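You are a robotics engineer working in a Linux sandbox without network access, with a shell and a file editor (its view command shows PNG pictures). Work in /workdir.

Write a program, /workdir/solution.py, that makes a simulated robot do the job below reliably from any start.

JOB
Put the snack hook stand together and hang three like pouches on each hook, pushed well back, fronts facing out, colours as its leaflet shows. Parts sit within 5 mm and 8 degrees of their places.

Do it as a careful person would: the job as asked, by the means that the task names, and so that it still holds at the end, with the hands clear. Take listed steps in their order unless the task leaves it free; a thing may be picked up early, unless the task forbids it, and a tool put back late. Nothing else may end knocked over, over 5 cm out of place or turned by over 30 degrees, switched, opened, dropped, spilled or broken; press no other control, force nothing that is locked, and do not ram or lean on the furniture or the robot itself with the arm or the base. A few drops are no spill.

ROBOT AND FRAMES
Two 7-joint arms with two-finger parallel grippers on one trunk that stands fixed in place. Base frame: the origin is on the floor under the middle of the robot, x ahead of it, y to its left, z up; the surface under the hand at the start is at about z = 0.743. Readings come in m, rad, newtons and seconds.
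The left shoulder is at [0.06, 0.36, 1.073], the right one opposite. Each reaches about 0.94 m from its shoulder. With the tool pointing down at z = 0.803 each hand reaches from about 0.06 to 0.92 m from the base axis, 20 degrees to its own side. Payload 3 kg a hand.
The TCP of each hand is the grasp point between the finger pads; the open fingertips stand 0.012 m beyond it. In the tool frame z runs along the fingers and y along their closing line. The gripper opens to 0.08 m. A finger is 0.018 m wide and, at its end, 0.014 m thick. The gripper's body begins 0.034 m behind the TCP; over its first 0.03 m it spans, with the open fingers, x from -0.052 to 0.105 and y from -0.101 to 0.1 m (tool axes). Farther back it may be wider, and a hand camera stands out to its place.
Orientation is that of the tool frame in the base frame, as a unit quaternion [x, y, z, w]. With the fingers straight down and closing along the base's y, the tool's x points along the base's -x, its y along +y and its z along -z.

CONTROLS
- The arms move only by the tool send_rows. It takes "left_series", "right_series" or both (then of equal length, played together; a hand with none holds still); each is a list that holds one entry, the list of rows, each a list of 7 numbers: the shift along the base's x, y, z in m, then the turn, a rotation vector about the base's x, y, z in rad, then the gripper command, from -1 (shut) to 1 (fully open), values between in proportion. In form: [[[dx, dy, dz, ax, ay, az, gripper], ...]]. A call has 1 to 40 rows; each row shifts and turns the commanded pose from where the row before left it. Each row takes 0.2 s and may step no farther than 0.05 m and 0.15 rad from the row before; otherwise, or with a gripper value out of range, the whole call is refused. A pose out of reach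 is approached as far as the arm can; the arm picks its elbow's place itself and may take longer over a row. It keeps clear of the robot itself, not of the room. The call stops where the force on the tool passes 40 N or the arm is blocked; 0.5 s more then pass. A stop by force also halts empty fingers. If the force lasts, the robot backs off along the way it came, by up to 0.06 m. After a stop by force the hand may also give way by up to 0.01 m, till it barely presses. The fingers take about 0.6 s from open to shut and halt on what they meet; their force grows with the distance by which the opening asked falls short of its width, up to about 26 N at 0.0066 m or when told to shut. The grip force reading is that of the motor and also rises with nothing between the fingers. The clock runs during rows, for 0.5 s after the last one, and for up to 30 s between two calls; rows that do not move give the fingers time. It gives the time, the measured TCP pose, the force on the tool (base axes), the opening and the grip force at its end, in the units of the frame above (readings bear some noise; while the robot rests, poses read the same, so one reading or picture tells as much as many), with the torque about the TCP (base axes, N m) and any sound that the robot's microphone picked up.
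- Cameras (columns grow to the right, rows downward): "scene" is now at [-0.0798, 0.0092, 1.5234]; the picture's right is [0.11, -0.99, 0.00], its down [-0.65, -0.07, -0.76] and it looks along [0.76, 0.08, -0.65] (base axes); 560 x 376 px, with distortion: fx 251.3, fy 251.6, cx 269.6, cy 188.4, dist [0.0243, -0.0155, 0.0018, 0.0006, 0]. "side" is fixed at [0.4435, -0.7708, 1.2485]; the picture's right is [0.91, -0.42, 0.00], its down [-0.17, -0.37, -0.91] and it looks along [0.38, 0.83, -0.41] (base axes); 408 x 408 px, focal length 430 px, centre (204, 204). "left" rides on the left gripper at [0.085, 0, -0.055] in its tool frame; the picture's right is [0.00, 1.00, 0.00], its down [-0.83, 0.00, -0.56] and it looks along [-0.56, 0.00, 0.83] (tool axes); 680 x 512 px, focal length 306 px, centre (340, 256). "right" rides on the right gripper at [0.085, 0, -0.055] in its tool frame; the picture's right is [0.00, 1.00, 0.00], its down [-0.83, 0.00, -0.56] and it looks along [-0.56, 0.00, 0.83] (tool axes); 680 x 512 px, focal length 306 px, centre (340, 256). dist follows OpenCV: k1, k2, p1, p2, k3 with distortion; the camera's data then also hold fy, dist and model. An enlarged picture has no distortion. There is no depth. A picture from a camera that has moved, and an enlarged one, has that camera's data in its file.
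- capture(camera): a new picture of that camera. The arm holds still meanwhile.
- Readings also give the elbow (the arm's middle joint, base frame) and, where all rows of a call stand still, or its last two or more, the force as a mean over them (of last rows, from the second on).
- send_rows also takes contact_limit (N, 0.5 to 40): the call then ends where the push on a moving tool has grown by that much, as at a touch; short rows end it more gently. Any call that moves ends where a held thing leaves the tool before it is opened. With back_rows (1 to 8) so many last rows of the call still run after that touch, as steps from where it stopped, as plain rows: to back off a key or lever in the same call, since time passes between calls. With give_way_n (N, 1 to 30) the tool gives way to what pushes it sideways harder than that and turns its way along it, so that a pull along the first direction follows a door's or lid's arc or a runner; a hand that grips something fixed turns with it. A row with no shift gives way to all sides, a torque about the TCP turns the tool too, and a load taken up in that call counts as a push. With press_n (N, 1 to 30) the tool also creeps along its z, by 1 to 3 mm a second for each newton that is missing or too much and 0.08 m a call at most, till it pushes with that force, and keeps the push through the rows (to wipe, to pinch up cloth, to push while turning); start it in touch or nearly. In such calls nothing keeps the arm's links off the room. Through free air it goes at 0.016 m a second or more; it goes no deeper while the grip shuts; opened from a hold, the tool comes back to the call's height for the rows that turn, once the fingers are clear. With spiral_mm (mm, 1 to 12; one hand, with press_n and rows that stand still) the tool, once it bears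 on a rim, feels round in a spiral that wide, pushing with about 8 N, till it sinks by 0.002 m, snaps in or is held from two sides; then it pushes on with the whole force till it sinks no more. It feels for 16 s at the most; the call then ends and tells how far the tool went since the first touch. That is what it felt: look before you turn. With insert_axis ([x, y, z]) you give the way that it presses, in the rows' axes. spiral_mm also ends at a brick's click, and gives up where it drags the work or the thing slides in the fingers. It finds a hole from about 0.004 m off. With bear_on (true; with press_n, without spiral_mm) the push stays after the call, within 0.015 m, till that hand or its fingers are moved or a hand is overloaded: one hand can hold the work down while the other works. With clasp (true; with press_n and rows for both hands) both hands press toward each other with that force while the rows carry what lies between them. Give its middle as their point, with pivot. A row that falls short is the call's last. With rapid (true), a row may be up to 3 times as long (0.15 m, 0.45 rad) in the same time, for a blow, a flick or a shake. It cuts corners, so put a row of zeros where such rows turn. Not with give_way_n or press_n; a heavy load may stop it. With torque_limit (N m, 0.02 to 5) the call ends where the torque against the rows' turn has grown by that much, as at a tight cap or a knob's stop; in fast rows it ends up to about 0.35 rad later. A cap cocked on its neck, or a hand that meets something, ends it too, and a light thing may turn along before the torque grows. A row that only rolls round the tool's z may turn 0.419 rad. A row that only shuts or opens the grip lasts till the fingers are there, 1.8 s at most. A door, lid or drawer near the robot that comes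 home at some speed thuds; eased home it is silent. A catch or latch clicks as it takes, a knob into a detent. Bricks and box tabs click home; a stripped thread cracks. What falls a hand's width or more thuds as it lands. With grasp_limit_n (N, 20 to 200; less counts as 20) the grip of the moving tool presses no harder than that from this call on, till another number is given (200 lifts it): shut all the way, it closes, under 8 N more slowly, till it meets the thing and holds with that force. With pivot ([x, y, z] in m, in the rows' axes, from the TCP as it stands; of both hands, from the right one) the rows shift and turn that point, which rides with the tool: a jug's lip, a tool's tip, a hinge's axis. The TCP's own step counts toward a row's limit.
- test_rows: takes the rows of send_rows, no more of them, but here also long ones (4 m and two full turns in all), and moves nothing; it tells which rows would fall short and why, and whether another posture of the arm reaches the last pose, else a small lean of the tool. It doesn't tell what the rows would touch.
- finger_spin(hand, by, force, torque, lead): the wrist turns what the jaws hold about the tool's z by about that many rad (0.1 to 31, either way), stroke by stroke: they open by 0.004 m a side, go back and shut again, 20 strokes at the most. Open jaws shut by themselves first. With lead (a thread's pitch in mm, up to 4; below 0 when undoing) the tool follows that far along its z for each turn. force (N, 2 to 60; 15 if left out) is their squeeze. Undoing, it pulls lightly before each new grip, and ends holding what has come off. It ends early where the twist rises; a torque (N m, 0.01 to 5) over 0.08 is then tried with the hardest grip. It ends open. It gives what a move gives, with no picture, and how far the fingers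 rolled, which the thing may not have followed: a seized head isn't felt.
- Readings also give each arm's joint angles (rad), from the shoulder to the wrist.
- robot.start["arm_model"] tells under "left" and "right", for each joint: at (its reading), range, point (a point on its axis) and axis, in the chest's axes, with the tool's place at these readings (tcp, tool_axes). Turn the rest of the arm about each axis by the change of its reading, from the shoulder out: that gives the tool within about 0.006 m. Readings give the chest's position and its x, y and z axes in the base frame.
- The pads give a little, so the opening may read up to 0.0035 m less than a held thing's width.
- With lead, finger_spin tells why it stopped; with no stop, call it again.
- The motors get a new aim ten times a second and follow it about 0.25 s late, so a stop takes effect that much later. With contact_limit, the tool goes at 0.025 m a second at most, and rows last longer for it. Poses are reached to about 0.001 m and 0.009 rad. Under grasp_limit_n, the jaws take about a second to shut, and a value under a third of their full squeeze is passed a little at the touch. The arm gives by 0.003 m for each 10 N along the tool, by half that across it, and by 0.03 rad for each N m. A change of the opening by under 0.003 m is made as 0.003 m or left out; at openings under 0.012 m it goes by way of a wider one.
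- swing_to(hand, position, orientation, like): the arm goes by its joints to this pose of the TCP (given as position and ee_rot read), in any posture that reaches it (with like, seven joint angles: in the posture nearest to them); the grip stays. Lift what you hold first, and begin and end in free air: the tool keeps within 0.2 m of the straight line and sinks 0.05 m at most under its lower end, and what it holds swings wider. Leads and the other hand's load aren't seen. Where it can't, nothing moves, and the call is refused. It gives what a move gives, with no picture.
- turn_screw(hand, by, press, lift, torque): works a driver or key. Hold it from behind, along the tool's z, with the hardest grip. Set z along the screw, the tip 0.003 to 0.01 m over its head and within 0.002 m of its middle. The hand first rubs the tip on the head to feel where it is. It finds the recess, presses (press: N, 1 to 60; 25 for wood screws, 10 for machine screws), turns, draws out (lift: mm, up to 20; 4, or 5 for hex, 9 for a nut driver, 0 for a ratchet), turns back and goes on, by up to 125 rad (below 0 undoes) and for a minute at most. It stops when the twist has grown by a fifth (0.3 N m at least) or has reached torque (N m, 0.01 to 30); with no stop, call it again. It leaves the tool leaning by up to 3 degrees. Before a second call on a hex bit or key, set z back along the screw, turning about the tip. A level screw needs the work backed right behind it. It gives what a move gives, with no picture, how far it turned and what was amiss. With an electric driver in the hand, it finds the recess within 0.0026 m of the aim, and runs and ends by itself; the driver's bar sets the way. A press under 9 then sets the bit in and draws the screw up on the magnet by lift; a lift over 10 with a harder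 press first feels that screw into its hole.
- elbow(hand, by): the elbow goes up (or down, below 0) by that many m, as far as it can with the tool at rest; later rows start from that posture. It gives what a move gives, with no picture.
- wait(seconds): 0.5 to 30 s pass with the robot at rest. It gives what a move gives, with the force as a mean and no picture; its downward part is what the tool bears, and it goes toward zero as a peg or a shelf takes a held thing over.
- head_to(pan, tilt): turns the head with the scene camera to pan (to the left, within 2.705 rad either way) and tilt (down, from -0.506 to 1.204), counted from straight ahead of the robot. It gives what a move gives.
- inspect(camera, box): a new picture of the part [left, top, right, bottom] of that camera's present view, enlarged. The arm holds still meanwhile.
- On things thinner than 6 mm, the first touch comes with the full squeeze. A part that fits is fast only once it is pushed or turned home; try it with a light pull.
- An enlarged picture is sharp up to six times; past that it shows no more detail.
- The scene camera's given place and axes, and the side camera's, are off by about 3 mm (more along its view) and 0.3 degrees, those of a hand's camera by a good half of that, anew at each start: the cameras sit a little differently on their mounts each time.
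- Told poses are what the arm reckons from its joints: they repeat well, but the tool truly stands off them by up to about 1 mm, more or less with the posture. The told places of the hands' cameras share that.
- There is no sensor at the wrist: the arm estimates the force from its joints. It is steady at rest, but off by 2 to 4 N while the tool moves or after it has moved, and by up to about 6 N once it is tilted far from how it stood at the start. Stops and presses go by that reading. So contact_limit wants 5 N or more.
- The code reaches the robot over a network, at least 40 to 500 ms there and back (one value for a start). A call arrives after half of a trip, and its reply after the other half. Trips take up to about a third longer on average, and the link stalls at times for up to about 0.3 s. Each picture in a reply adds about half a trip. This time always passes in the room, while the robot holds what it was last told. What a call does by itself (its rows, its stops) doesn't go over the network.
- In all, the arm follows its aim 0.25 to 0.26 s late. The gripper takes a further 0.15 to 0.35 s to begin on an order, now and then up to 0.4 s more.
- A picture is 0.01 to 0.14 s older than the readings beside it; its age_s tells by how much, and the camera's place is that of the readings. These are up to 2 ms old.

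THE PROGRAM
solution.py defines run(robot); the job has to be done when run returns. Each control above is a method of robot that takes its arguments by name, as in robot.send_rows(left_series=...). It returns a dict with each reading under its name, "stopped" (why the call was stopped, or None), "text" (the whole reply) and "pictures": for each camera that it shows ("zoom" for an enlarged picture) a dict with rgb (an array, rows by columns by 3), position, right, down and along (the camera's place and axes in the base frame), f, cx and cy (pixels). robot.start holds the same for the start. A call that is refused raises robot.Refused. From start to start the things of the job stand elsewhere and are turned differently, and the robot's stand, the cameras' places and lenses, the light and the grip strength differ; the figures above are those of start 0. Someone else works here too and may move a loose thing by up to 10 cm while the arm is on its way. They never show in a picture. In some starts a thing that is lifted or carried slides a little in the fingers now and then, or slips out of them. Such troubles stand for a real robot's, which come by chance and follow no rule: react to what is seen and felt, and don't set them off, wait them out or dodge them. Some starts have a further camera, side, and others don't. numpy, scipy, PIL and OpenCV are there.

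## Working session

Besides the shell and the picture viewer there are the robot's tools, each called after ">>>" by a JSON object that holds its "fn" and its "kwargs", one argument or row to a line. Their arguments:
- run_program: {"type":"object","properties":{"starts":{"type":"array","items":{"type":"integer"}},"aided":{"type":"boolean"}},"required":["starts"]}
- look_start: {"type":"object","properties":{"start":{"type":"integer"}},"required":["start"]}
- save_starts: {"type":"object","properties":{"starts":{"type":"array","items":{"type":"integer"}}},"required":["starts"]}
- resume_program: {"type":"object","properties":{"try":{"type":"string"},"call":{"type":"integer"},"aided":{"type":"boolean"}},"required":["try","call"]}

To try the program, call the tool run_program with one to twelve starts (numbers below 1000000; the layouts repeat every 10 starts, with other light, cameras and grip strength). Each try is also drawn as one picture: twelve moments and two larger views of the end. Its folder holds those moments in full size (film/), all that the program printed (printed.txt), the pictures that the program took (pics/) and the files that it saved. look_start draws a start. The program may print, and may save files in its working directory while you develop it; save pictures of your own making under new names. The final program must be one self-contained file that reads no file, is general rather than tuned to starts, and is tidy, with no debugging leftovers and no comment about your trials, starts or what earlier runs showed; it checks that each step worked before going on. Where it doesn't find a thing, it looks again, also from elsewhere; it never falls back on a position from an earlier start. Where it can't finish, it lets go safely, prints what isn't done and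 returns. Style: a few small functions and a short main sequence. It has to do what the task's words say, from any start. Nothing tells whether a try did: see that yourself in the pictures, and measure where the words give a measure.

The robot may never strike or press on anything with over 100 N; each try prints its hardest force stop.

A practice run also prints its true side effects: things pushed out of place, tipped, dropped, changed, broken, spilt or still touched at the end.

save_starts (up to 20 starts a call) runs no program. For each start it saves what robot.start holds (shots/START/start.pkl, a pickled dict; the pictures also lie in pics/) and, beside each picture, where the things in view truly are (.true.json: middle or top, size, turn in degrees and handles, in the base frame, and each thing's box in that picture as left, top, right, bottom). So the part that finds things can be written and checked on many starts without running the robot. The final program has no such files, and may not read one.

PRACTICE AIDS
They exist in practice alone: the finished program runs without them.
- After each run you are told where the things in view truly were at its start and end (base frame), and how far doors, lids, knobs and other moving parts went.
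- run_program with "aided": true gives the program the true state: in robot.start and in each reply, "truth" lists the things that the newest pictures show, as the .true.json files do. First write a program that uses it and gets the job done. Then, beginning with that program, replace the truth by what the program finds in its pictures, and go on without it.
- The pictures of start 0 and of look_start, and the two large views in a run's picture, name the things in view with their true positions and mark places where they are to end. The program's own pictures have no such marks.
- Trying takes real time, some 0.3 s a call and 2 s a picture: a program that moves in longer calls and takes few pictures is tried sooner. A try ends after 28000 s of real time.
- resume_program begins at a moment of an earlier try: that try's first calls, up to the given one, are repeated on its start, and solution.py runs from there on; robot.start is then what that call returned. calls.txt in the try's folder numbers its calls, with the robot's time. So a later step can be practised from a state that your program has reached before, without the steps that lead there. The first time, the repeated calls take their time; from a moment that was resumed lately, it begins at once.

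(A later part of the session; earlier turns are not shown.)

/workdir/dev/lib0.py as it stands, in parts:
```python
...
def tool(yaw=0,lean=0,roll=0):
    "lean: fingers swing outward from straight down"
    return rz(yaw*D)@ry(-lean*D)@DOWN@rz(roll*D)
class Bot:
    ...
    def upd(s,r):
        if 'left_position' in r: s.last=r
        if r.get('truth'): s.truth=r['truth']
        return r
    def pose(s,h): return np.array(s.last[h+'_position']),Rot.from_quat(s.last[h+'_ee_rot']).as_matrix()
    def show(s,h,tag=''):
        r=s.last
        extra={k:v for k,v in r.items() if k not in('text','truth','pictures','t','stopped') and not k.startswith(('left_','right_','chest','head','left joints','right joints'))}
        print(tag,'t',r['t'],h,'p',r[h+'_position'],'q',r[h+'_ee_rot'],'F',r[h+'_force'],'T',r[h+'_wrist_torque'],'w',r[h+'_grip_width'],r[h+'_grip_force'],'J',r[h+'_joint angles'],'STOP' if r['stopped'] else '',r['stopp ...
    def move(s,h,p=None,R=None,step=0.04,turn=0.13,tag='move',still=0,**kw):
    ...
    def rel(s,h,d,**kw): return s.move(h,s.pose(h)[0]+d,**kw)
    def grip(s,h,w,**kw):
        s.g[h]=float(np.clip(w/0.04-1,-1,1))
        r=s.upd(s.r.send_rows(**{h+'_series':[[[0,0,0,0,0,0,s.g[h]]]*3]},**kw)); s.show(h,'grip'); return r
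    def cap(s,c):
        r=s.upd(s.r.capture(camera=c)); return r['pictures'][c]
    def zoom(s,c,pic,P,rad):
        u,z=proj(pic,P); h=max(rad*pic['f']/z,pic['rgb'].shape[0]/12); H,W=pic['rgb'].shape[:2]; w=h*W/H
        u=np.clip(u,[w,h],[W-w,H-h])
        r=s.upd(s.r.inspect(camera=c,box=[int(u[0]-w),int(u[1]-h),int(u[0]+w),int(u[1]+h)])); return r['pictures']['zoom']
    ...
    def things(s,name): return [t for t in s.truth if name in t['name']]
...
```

View /workdir/v/a.png

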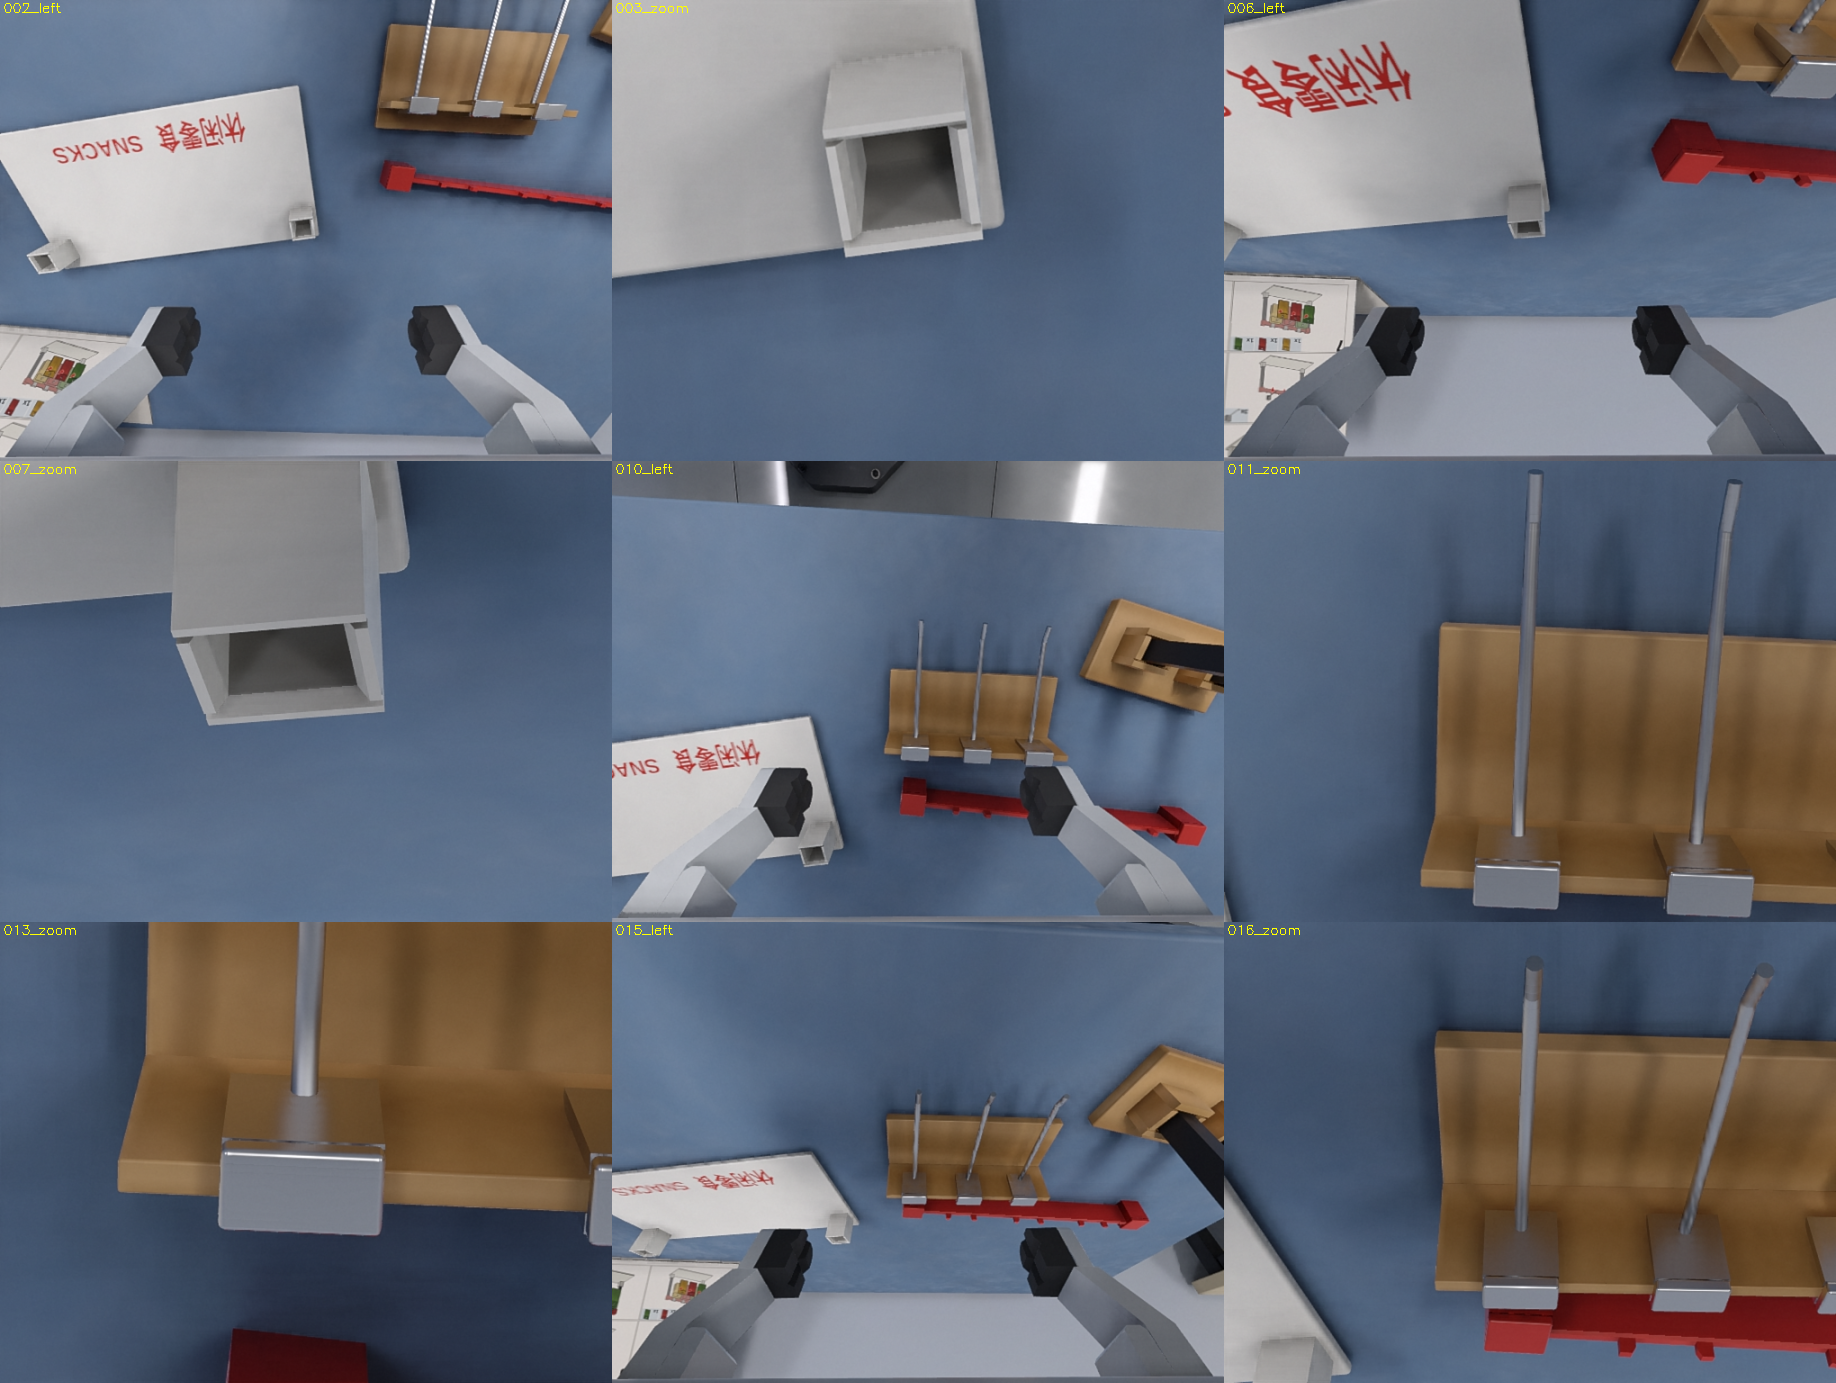

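View /workdir/v/b.png

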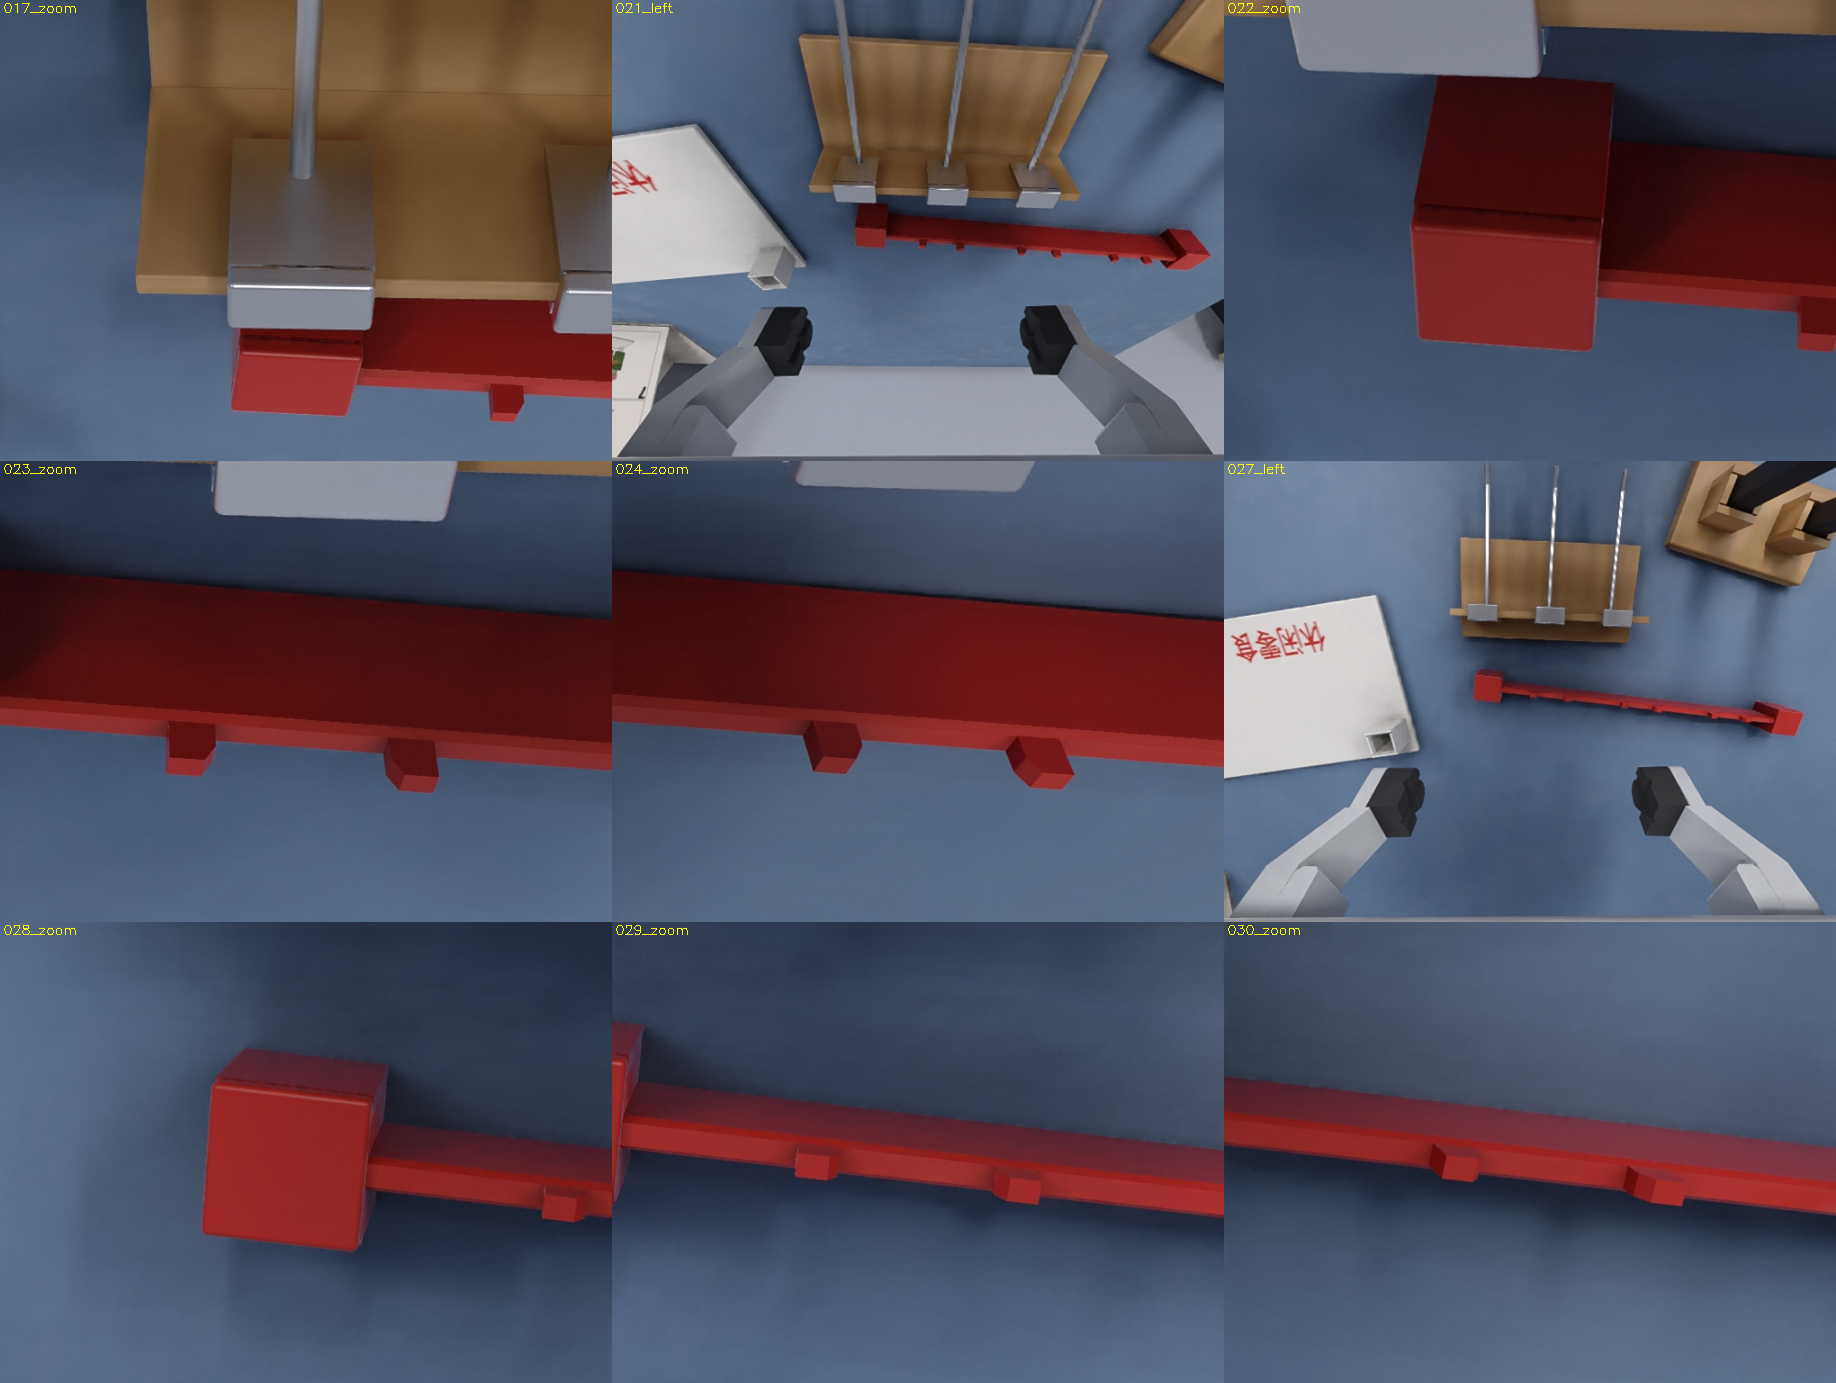

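View /workdir/v/c.png

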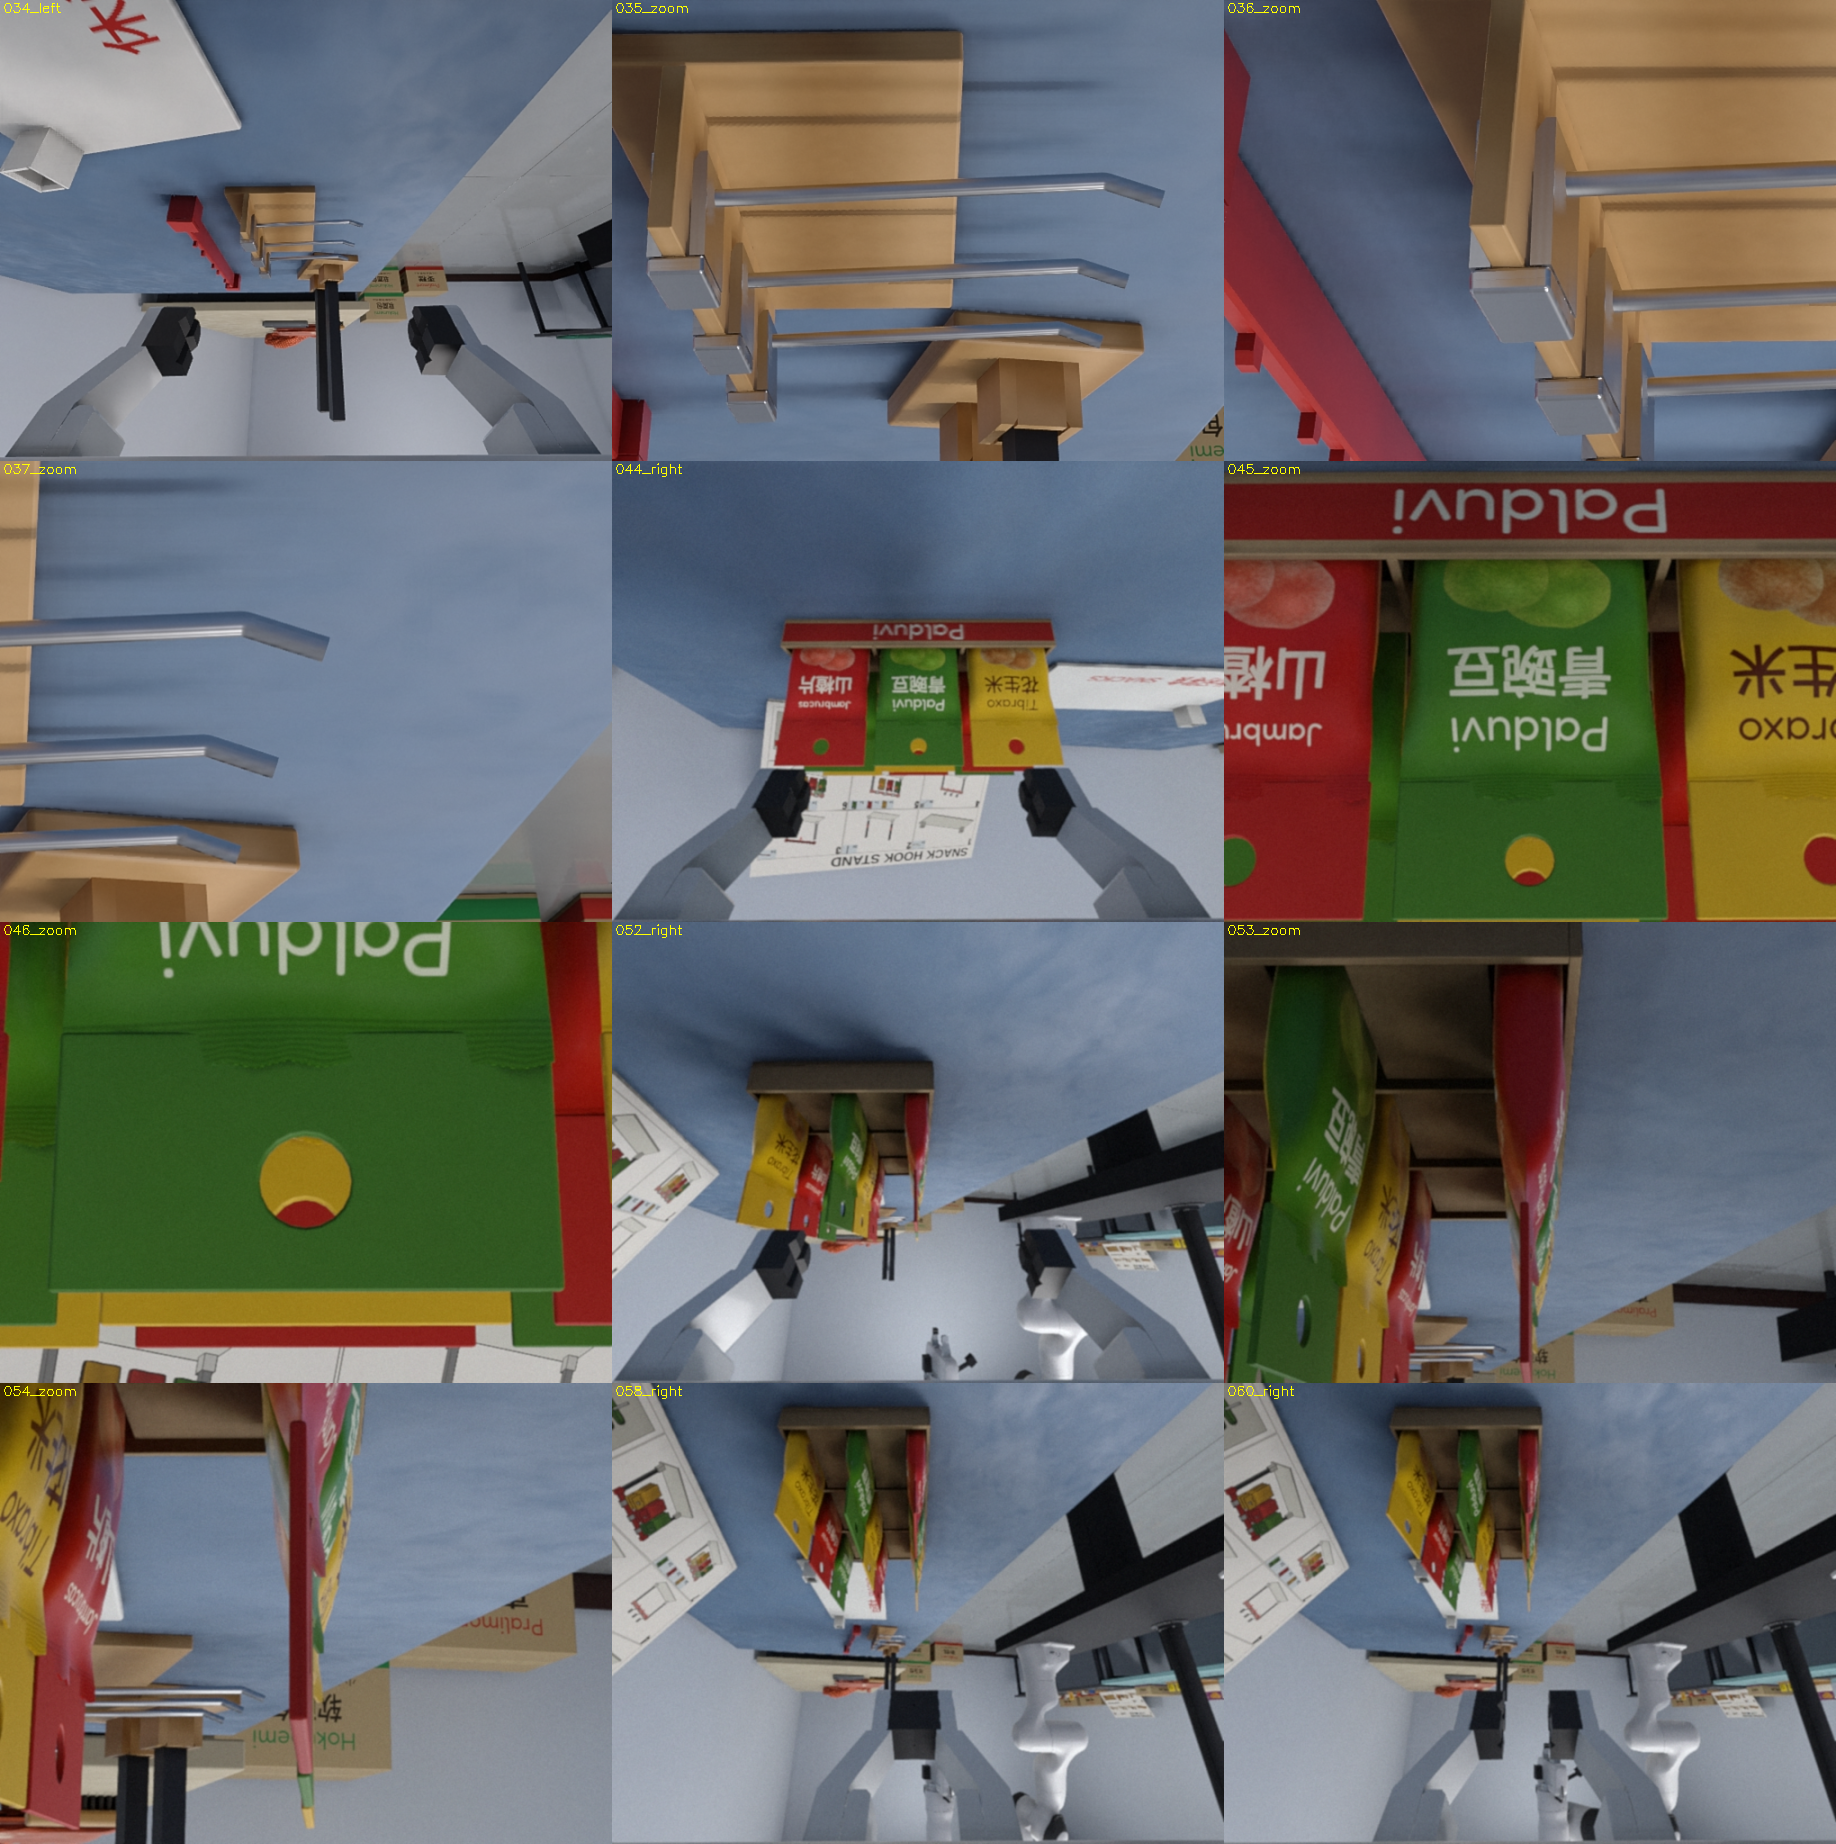

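```bash
cd /workdir; cat > dev/geo.py <<'E'
import numpy as np, json, cv2
from scipy.spatial.transform import Rotation as Rot
np.set_printoptions(precision=4,suppress=True,linewidth=160)
def load(f):
    p={k:(np.array(v) if isinstance(v,list) else v) for k,v in json.load(open(f+'.json')).items()}
    p['rgb']=cv2.imread(f+'.png')[:,:,::-1].copy(); return p
def ray(p,u):
    d=p['along']+p['right']*(u[0]-p['cx'])/p['f']+p['down']*(u[1]-p['cy'])/p['f']; return d/np.linalg.norm(d)
def onz(p,u,z):
    d=ray(p,u); return p['position']+d*(z-p['position'][2])/d[2]
def onplane(p,u,o,n):
    d=ray(p,u); return p['position']+d*((o-p['position'])@n)/(d@n)
def tri(*a):
    A=0;b=0
    for p,u in a:
        d=ray(p,u); M=np.eye(3)-np.outer(d,d); A=A+M; b=b+M@p['position']
    return np.linalg.solve(A,b)
def rz(a): return Rot.from_rotvec([0,0,np.radians(a)]).as_matrix()
E
cat > t2.py <<'E'
import sys; sys.path.insert(0,'dev')
from geo import *
L=lambda n:load('runs/003_start8/pics/'+n)
m=lambda x,y:np.array([(x%612)/.9,(y%461)/.9])
R=rz(-7); c=np.array([.794,.347,.744])
loc=lambda P:(R.T@(P-c)*1000).round(1)
a,b=L('028_zoom'),L('022_zoom')
print('cap')
for u,v in [((215,1081),(1413,224)),((371,1099),(1604,237)),((358,1250),(1594,351)),((204,1233),(1420,339))]:
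    print(loc(tri((a,m(*u)),(b,m(*v)))),loc(onz(a,m(*u),.776)))
a,b=L('029_zoom'),L('023_zoom')
print('lugs')
for u,v in [((797,1152),(168,756)),((830,1155),(207,759)),((828,1180),(205,776)),((795,1176),(166,773)),((1008,1177),(402,775)),((1041,1180),(439,778)),((1039,1205),(436,794)),((1006,1200),(399,790))]:
    print(loc(tri((a,m(*u)),(b,m(*v)))))
a,b=L('030_zoom'),L('024_zoom')
for u,v in [((1447,1154),(816,755)),((1479,1158),(853,758)),((1654,1178),(1039,771)),((1686,1182),(1075,774))]:
    print(loc(tri((a,m(*u)),(b,m(*v)))))
# web edges: intersect planes
def edge(a,u,b,v):
    ax=R[:,1]; n=np.cross(ray(a,u),ax); return loc(onplane(b,v,a['position'],n))
a,b=L('029_zoom'),L('023_zoom')
print('web')
for u,v in [((900,1113),(300,594)),((900,1143),(300,719)),((900,1152),(300,728)),((900,1177),(300,747))]: print(edge(a,m(*u),b,m(*v)))
print('hook'); R=rz(-3); c=np.array([.665,.217,.744])
a,b=L('013_zoom'),L('017_zoom')
for u,v in [((222,1148),(229,285)),((383,1155),(375,288)),((380,1233),(372,329)),((220,1226),(229,326)),((229,1074),(233,139)),((380,1080),(371,142)),((304,1092),(302,174))]:
    print(loc(tri((a,m(*u)),(b,m(*v)))))
a,b,e=L('011_zoom'),L('016_zoom'),L('035_zoom')
print('tip',loc(tri((a,m(1536,472)),(b,m(1534,964)),(e,m(1162,200)))),loc(tri((a,m(1536,472)),(b,m(1534,964)))),'bend',loc(tri((a,m(1534,523)),(b,m(1532,997)),(e,m(1104,181)))),'root',loc(tri((a,m(1519,834)),(b,m(1522,1228)),(e,m(714,199)))))
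e=L('036_zoom'); o=c+R@[0,-.011,0]
for u in [(1472,266),(1549,266),(1549,284),(1472,284),(1540,117),(1556,119),(1531,264),(1480,120)]: print(u,loc(onplane(e,m(*u),o,R[:,1])))
o=c+R@[0,-.025,0]
for u in [(1471,223),(1503,225)]: print('rail',loc(onplane(e,m(*u),o,R[:,1])))
e=L('037_zoom')
for u in [(0,1085-461),(0,1110-461),(245,612),(243,636),(329,638),(323,660)]: print('rod',loc(onplane(e,m(*u),c,R[:,1])))
print('socket'); R=rz(8); c=np.array([.793,-.021,.744])
a,b=L('003_zoom'),L('007_zoom')
for u,v in [((823,131),(171,631)),((967,112),(366,614)),((983,238),(384,711)),((845,257),(208,724))]:
    print(loc(tri((a,m(*u)),(b,m(*v)))),loc(onz(a,m(*u),.782)))
print('pouch'); R=rz(13); c=np.array([.712,-.341,.862]); a=L('046_zoom')
for u in [(50,1291),(564,1290),(64,1034),(552,1034),(260,1182),(352,1182),(306,1132),(306,1229)]: print(loc(onplane(a,m(*u),c,R[:,0])))
a=L('054_zoom'); c=np.array([.729,-.412,.862])
for u in [(290,1718),(311,1718),(291,1421),(306,1421)]: print(loc(onplane(a,m(*u),c-R[:,1]*.033,R[:,1])))
E
python3 t2.py; python3 -c "
import cv2,numpy as np
im=cv2.imread('runs/002_start3/pics/005_zoom.png')
src=np.float32([[175,173],[414,196],[386,310],[156,283]])
H=cv2.getPerspectiveTransform(src,np.float32([[0,0],[1200,0],[1200,600],[0,600]])+50)
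cv2.imwrite('v/a.png',cv2.warpPerspective(im,H,(1300,700),flags=cv2.INTER_CUBIC))"
```

```text
cap
[ -12.2 -148.2   26.5] [ -13.4 -147.2   32. ]
[ -12.2 -125.5   26.2] [ -13.4 -125.3   32. ]
[  10.4 -125.5   26.7] [   8.8 -125.1   32. ]
[  10.6 -148.3   26.8] [   8.9 -147.2   32. ]
lugs
[ -2.5 -99.7  31. ]
[ -2.7 -94.8  31.1]
[  1.1 -94.5  31. ]
[  1.1 -99.5  31. ]
[ -2.5 -68.9  31.1]
[ -2.7 -64.1  31.3]
[  1.1 -63.7  31. ]
[  1.  -68.6  30.9]
[ -2.5 -19.4  30.7]
[ -2.5 -14.5  30.8]
[-2.6 11.5 30.7]
[-2.6 16.4 30.7]
web
[ -3.  -80.8   0.5]
[ -4.  -82.4  24.2]
[ -2.7 -82.2  24.8]
[  1.  -81.4  24.9]
hook
[ 42.5 -11.9  48.2]
[42.2  9.7 48.3]
[53.6 10.  48.6]
[ 53.8 -11.8  48.6]
[ 44.  -12.4  20.2]
[43.6 10.  20.3]
[43.1 -1.2 27.3]
tip [-54.4  -1.7  26.9] [-55.4  -1.9  27.6] bend [-41.7  -1.6  22.2] root [44.6 -0.8 25.9]
(1472, 266) [ 56. -11.  44.]
(1549, 266) [ 44.8 -11.   44. ]
(1549, 284) [ 44.6 -11.   46.8]
(1472, 284) [ 55.7 -11.   46.8]
(1540, 117) [ 48.  -11.   19.6]
(1556, 119) [ 45.6 -11.   20. ]
(1531, 264) [ 47.5 -11.   43.7]
(1480, 120) [ 57.1 -11.   20.1]
rail [ 53.2 -25.   43.4]
rail [ 48.7 -25.   43.7]
rod [-3.3  0.  21.8]
rod [-3.3 -0.  26.1]
rod [-41.4  -0.   19.8]
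rod [-40.9  -0.   24. ]
rod [-54.1   0.   24.4]
rod [-52.9  -0.   28.1]
socket
[ 38.3 121.8  36.6] [ 37.7 122.1  38. ]
[ 38.2 145.1  36.4] [ 37.6 145.3  38. ]
[ 60.7 145.   36.7] [ 60.1 145.1  38. ]
[ 61.2 121.8  36.5] [ 60.5 122.1  38. ]
pouch
[  0.  -32.6   0.4]
[ 0.  32.4  0.1]
[ -0.  -32.7 -33. ]
[  0.   32.7 -33.1]
[  0.   -6.2 -13.4]
[  0.    5.7 -13.4]
[ -0.   -0.2 -19.9]
[ 0.  -0.2 -7.4]
[  1.8 -33.   -0.2]
[ -0.5 -33.   -0.2]
[  1.8 -33.  -33.5]
[  0.1 -33.  -33.5]
```

View /workdir/v/a.png

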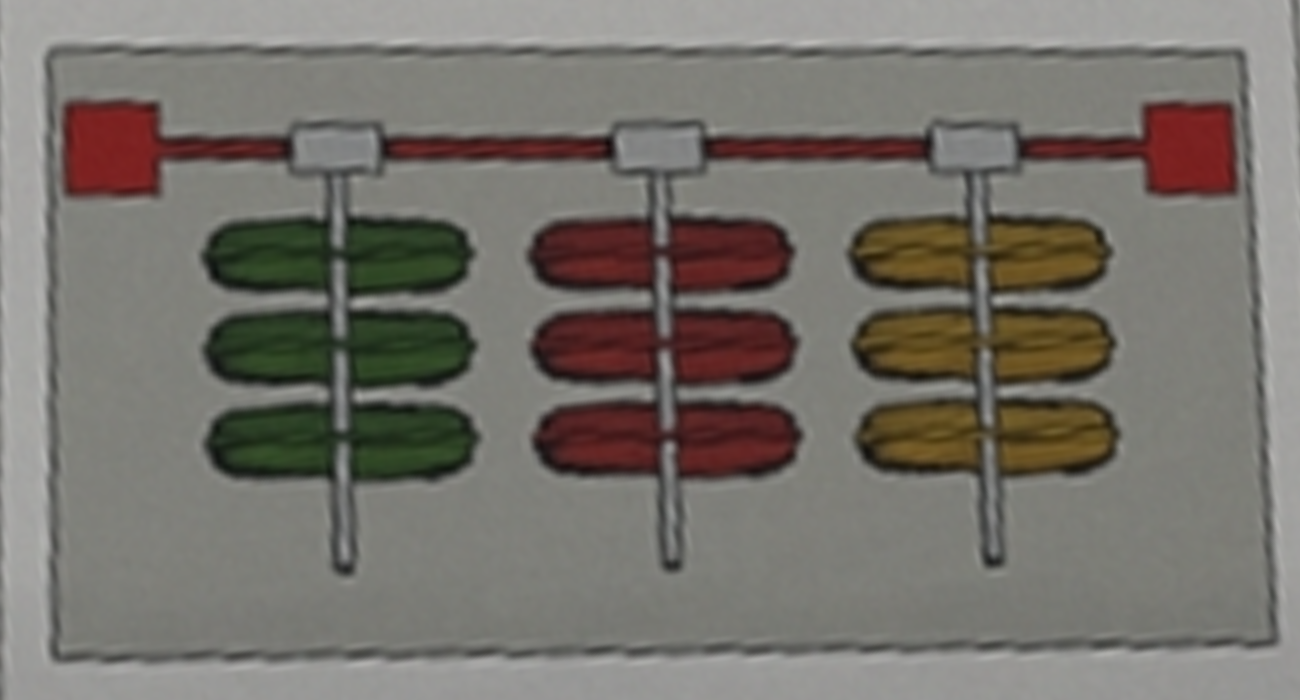

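```bash
cd /workdir; cat > dev/e2.py <<'E'
def run(robot):
    b=Bot(robot)
    T=list(b.truth)
    g=lambda n:[t for t in T if n in t['name']]
    base=g('base')[0]; y=base['yaw']+90
    Rb=rz(y*D); c=np.array(base['centre']); z0=base['foot_top_z'][0]; c[2]=z0
    h='left'
    b.move(h,[0.65,0.15,0.9],tool())
    for d in [0,0,0.0005,0.0005,0.0005,0.0005,0,-0.001,-0.001,0,0.03,0,-0.03,0]:
        b.upd(robot.send_rows(left_series=[[[d,d,d*.5,0,0,0,1]]])); b.show(h,str(d))
    sl=c+Rb@[0.05,0.135,0.025]
    R=tool(y,15)
    b.grip(h,0.05)
    b.move(h,sl-R[:,2]*0.06,R)
    b.move(h,sl,R,step=0.01)
    b.cap(h)
    b.grip(h,0)
    for i in range(6):
        b.rel(h,[-0.02,0,0],step=0.005); b.cap('scene'); print(b.things('base'))
    b.upd(robot.wait(seconds=1)); b.show(h,'wait')
    b.rel(h,[0,0,0.01],step=0.003); b.upd(robot.wait(seconds=1)); b.show(h,'wait'); b.cap('scene'); print(b.things('base'))
    b.rel(h,[0,0,-0.01],step=0.003)
    b.grip(h,0.08)
    b.rel(h,[0,0,0.06]); b.cap('scene')
    base=b.things('base')[0];c=np.array(base['centre']);y=base['yaw']+90
    b.move(h,[c[0],c[1],z0+0.08],tool(y,0))
    b.move(h,[c[0],c[1],z0+0.024],tool(y,0),step=0.01)
    r=b.upd(robot.send_rows(left_series=[[[0,0,0,0,0,0,1]]*8+[[-0.005,0,0,0,0,0,1]]*16],press_n=15)); b.show(h,'press'); 
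    b.rel(h,[0,0,0.1]); b.cap('scene'); print(b.things('base'))
    # look at the hand
    b.move('left',[0.5,0.1,1.05],tool(0,0))
    b.move('right',[0.5,-0.12,1.1],tool(90,56))
    p=b.cap('right'); P=b.pose('left')[0]; b.zoom('right',p,P+[0,0,0.04],0.08); b.zoom('right',p,P,0.03)
    b.move('left',[0.5,0.1,1.05],tool(-90,0)); b.grip('left',0.01)
    p=b.cap('right'); P=b.pose('left')[0]; b.zoom('right',p,P+[0,0,0.04],0.08); b.zoom('right',p,P,0.03)
E
cat dev/lib0.py dev/e2.py > solution.py
```

```text
(no output)
```

>>> {"fn": "run_program", "kwargs": {
  "starts": [3],
  "aided": true
}}

```text
start 3: the program ran to its end; ended at 62 s after 55 calls; force stops 0; side effects: none; picture: runs/004_start3/film.png
truly, at the start (base frame, m): hook stand base middle [0.815, 0.141, 0.756], turned -82.0 degrees; square upright middle [0.657, 0.585, 0.849], turned -111.0 degrees; square upright middle [0.636, 0.53, 0.849], turned -111.0 degrees; cross bar middle [0.947, 0.402, 0.753], turned -101.0 degrees; display hook middle [0.579, 0.415, 0.77], turned -72.0 degrees; pea snack pouch middle [0.694, -0.189, 0.798], turned -73.0 degrees; pea snack pouch middle [0.768, -0.243, 0.798], turned -73.0 degrees; pea snack pouch middle [0.779, -0.087, 0.798], turned -73.0 degrees; display hook middle [0.594, 0.368, 0.77], turned -72.0 degrees; haw sweet pouch middle [0.715, -0.259, 0.798], turned -73.0 degrees; haw sweet pouch middle [0.726, -0.103, 0.798], turned -73.0 degrees; haw sweet pouch middle [0.8, -0.157, 0.798], turned -73.0 degrees; display hook middle [0.61, 0.32, 0.77], turned -72.0 degrees; peanut snack pouch middle [0.673, -0.119, 0.798], turned -73.0 degrees; peanut snack pouch middle [0.747, -0.173, 0.798], turned -73.0 degrees; peanut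 snack pouch middle [0.82, -0.227, 0.798], turned -73.0 degrees
truly, at the end (base frame, m): hook stand base middle [0.787, 0.141, 0.756], turned -72.0 degrees; square upright middle [0.657, 0.585, 0.849], turned -111.0 degrees; square upright middle [0.636, 0.53, 0.849], turned -111.0 degrees; cross bar middle [0.947, 0.402, 0.753], turned -101.0 degrees; display hook middle [0.579, 0.415, 0.77], turned -72.0 degrees; pea snack pouch middle [0.694, -0.189, 0.798], turned -73.0 degrees; pea snack pouch middle [0.768, -0.243, 0.798], turned -73.0 degrees; pea snack pouch middle [0.779, -0.087, 0.798], turned -73.0 degrees; display hook middle [0.594, 0.368, 0.77], turned -72.0 degrees; haw sweet pouch middle [0.715, -0.259, 0.798], turned -73.0 degrees; haw sweet pouch middle [0.726, -0.103, 0.798], turned -73.0 degrees; haw sweet pouch middle [0.8, -0.157, 0.798], turned -73.0 degrees; display hook middle [0.61, 0.32, 0.77], turned -72.0 degrees; peanut snack pouch middle [0.673, -0.119, 0.798], turned -73.0 degrees; peanut snack pouch middle [0.747, -0.173, 0.798], turned -73.0 degrees; peanut snack pouch middle [0.82, -0.227, 0.798], turned -73.0 degrees
6]   
wait t 36.3 left p [0.7261, 0.283, 0.7717] q [-0.068, 0.989, 0.009, 0.131] F [1.0, -0.4, -1.5] T [0.1, 0.25, -0.16] w 0.0 15.7 J [0.131, 0.754, -0.024, 1.883, -0.197, 0.255, 0.436]   
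[{'name': 'hook stand base', 'centre': [0.787, 0.141, 0.756], 'size': [0.3, 0.15, 0.038], 'yaw': -72.0, 'tilt': 0, 'foot_top_z': [0.737, 0.775]}]
move t 37.8 left p [0.7258, 0.2827, 0.7624] q [-0.068, 0.989, 0.009, 0.131] F [1.1, -0.5, 1.5] T [-0.02, 0.47, 0.16] w 0.0 15.7 J [0.133, 0.777, -0.026, 1.873, -0.197, 0.243, 0.44]   
grip t 39.6 left p [0.7258, 0.2826, 0.7624] q [-0.068, 0.989, 0.009, 0.131] F [1.1, -0.5, 1.5] T [-0.03, 0.47, 0.16] w 0.08 0.1 J [0.133, 0.777, -0.026, 1.873, -0.197, 0.241, 0.44]   
move t 40.5 left p [0.7255, 0.2831, 0.8218] q [-0.068, 0.989, 0.009, 0.131] F [1.5, -0.2, -1.7] T [-0.23, 0.33, 0.1] w 0.08 0.1 J [0.12, 0.639, -0.01, 1.925, -0.185, 0.328, 0.419]   
move t 42.0 left p [0.7869, 0.1409, 0.8168] q [-0.158, 0.987, 0.001, -0.003] F [-0.9, 1.1, -0.4] T [-0.24, 0.26, 0.15] w 0.08 0.0 J [0.262, 0.997, 0.045, 1.18, -0.047, 0.972, 0.632]   
move t 43.8 left p [0.7879, 0.1408, 0.7619] q [-0.157, 0.988, 0.0, 0.002] F [1.3, 0.8, 0.1] T [0.05, 0.31, 0.18] w 0.08 0.1 J [0.265, 1.103, 0.04, 1.136, -0.051, 0.901, 0.63]   
press t 49.2 left p [0.7148, 0.1417, 0.7579] q [-0.153, 0.988, 0.002, 0.011] F [14.5, 2.2, 15.9] T [0.64, 0.63, -0.09] w 0.0796 0.1 J [0.293, 0.874, 0.033, 1.597, -0.063, 0.653, 0.672]   
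move t 50.3 left p [0.7074, 0.1409, 0.8455] q [-0.157, 0.988, 0.001, 0.002] F [1.5, 0.1, -2.0] T [-0.17, 0.16, 0.11] w 0.08 0.0 J [0.29, 0.688, 0.042, 1.667, -0.045, 0.784, 0.67]   
[{'name': 'hook stand base', 'centre': [0.787, 0.141, 0.756], 'size': [0.3, 0.15, 0.038], 'yaw': -72.0, 'tilt': 0, 'foot_top_z': [0.737, 0.775]}]
move t 52.6 left p [0.4996, 0.1005, 1.0494] q [0.003, 1.0, 0.0, 0.003] F [2.4, 0.1, -0.8] T [0.04, 0.44, 0.06] w 0.08 0.1 J [0.356, -0.091, 0.175, 2.234, 0.016, 0.993, 0.517]   
move t 56.1 right p [0.4983, -0.1193, 1.1006] q [0.626, -0.624, -0.331, -0.33] F [0.2, -5.6, 1.0] T [0.1, -0.31, -0.22] w 0.08 0.0 J [0.283, -0.232, -0.035, 2.414, 1.157, 1.058, -1.997]   
move t 59.6 left p [0.5005, 0.0997, 1.0501] q [0.708, 0.706, -0.001, 0.0] F [1.9, 0.7, 0.5] T [-0.23, 0.13, 0.11] w 0.08 0.1 J [0.408, -0.084, 0.122, 2.224, 0.014, 1.002, -1.051]   
grip t 61.6 left p [0.5005, 0.0997, 1.05] q [0.708, 0.707, -0.001, -0.001] F [1.7, 1.0, 0.4] T [-0.25, 0.11, 0.11] w 0.0095 0.1 J [0.408, -0.084, 0.122, 2.224, 0.014, 1.002, -1.049]
```

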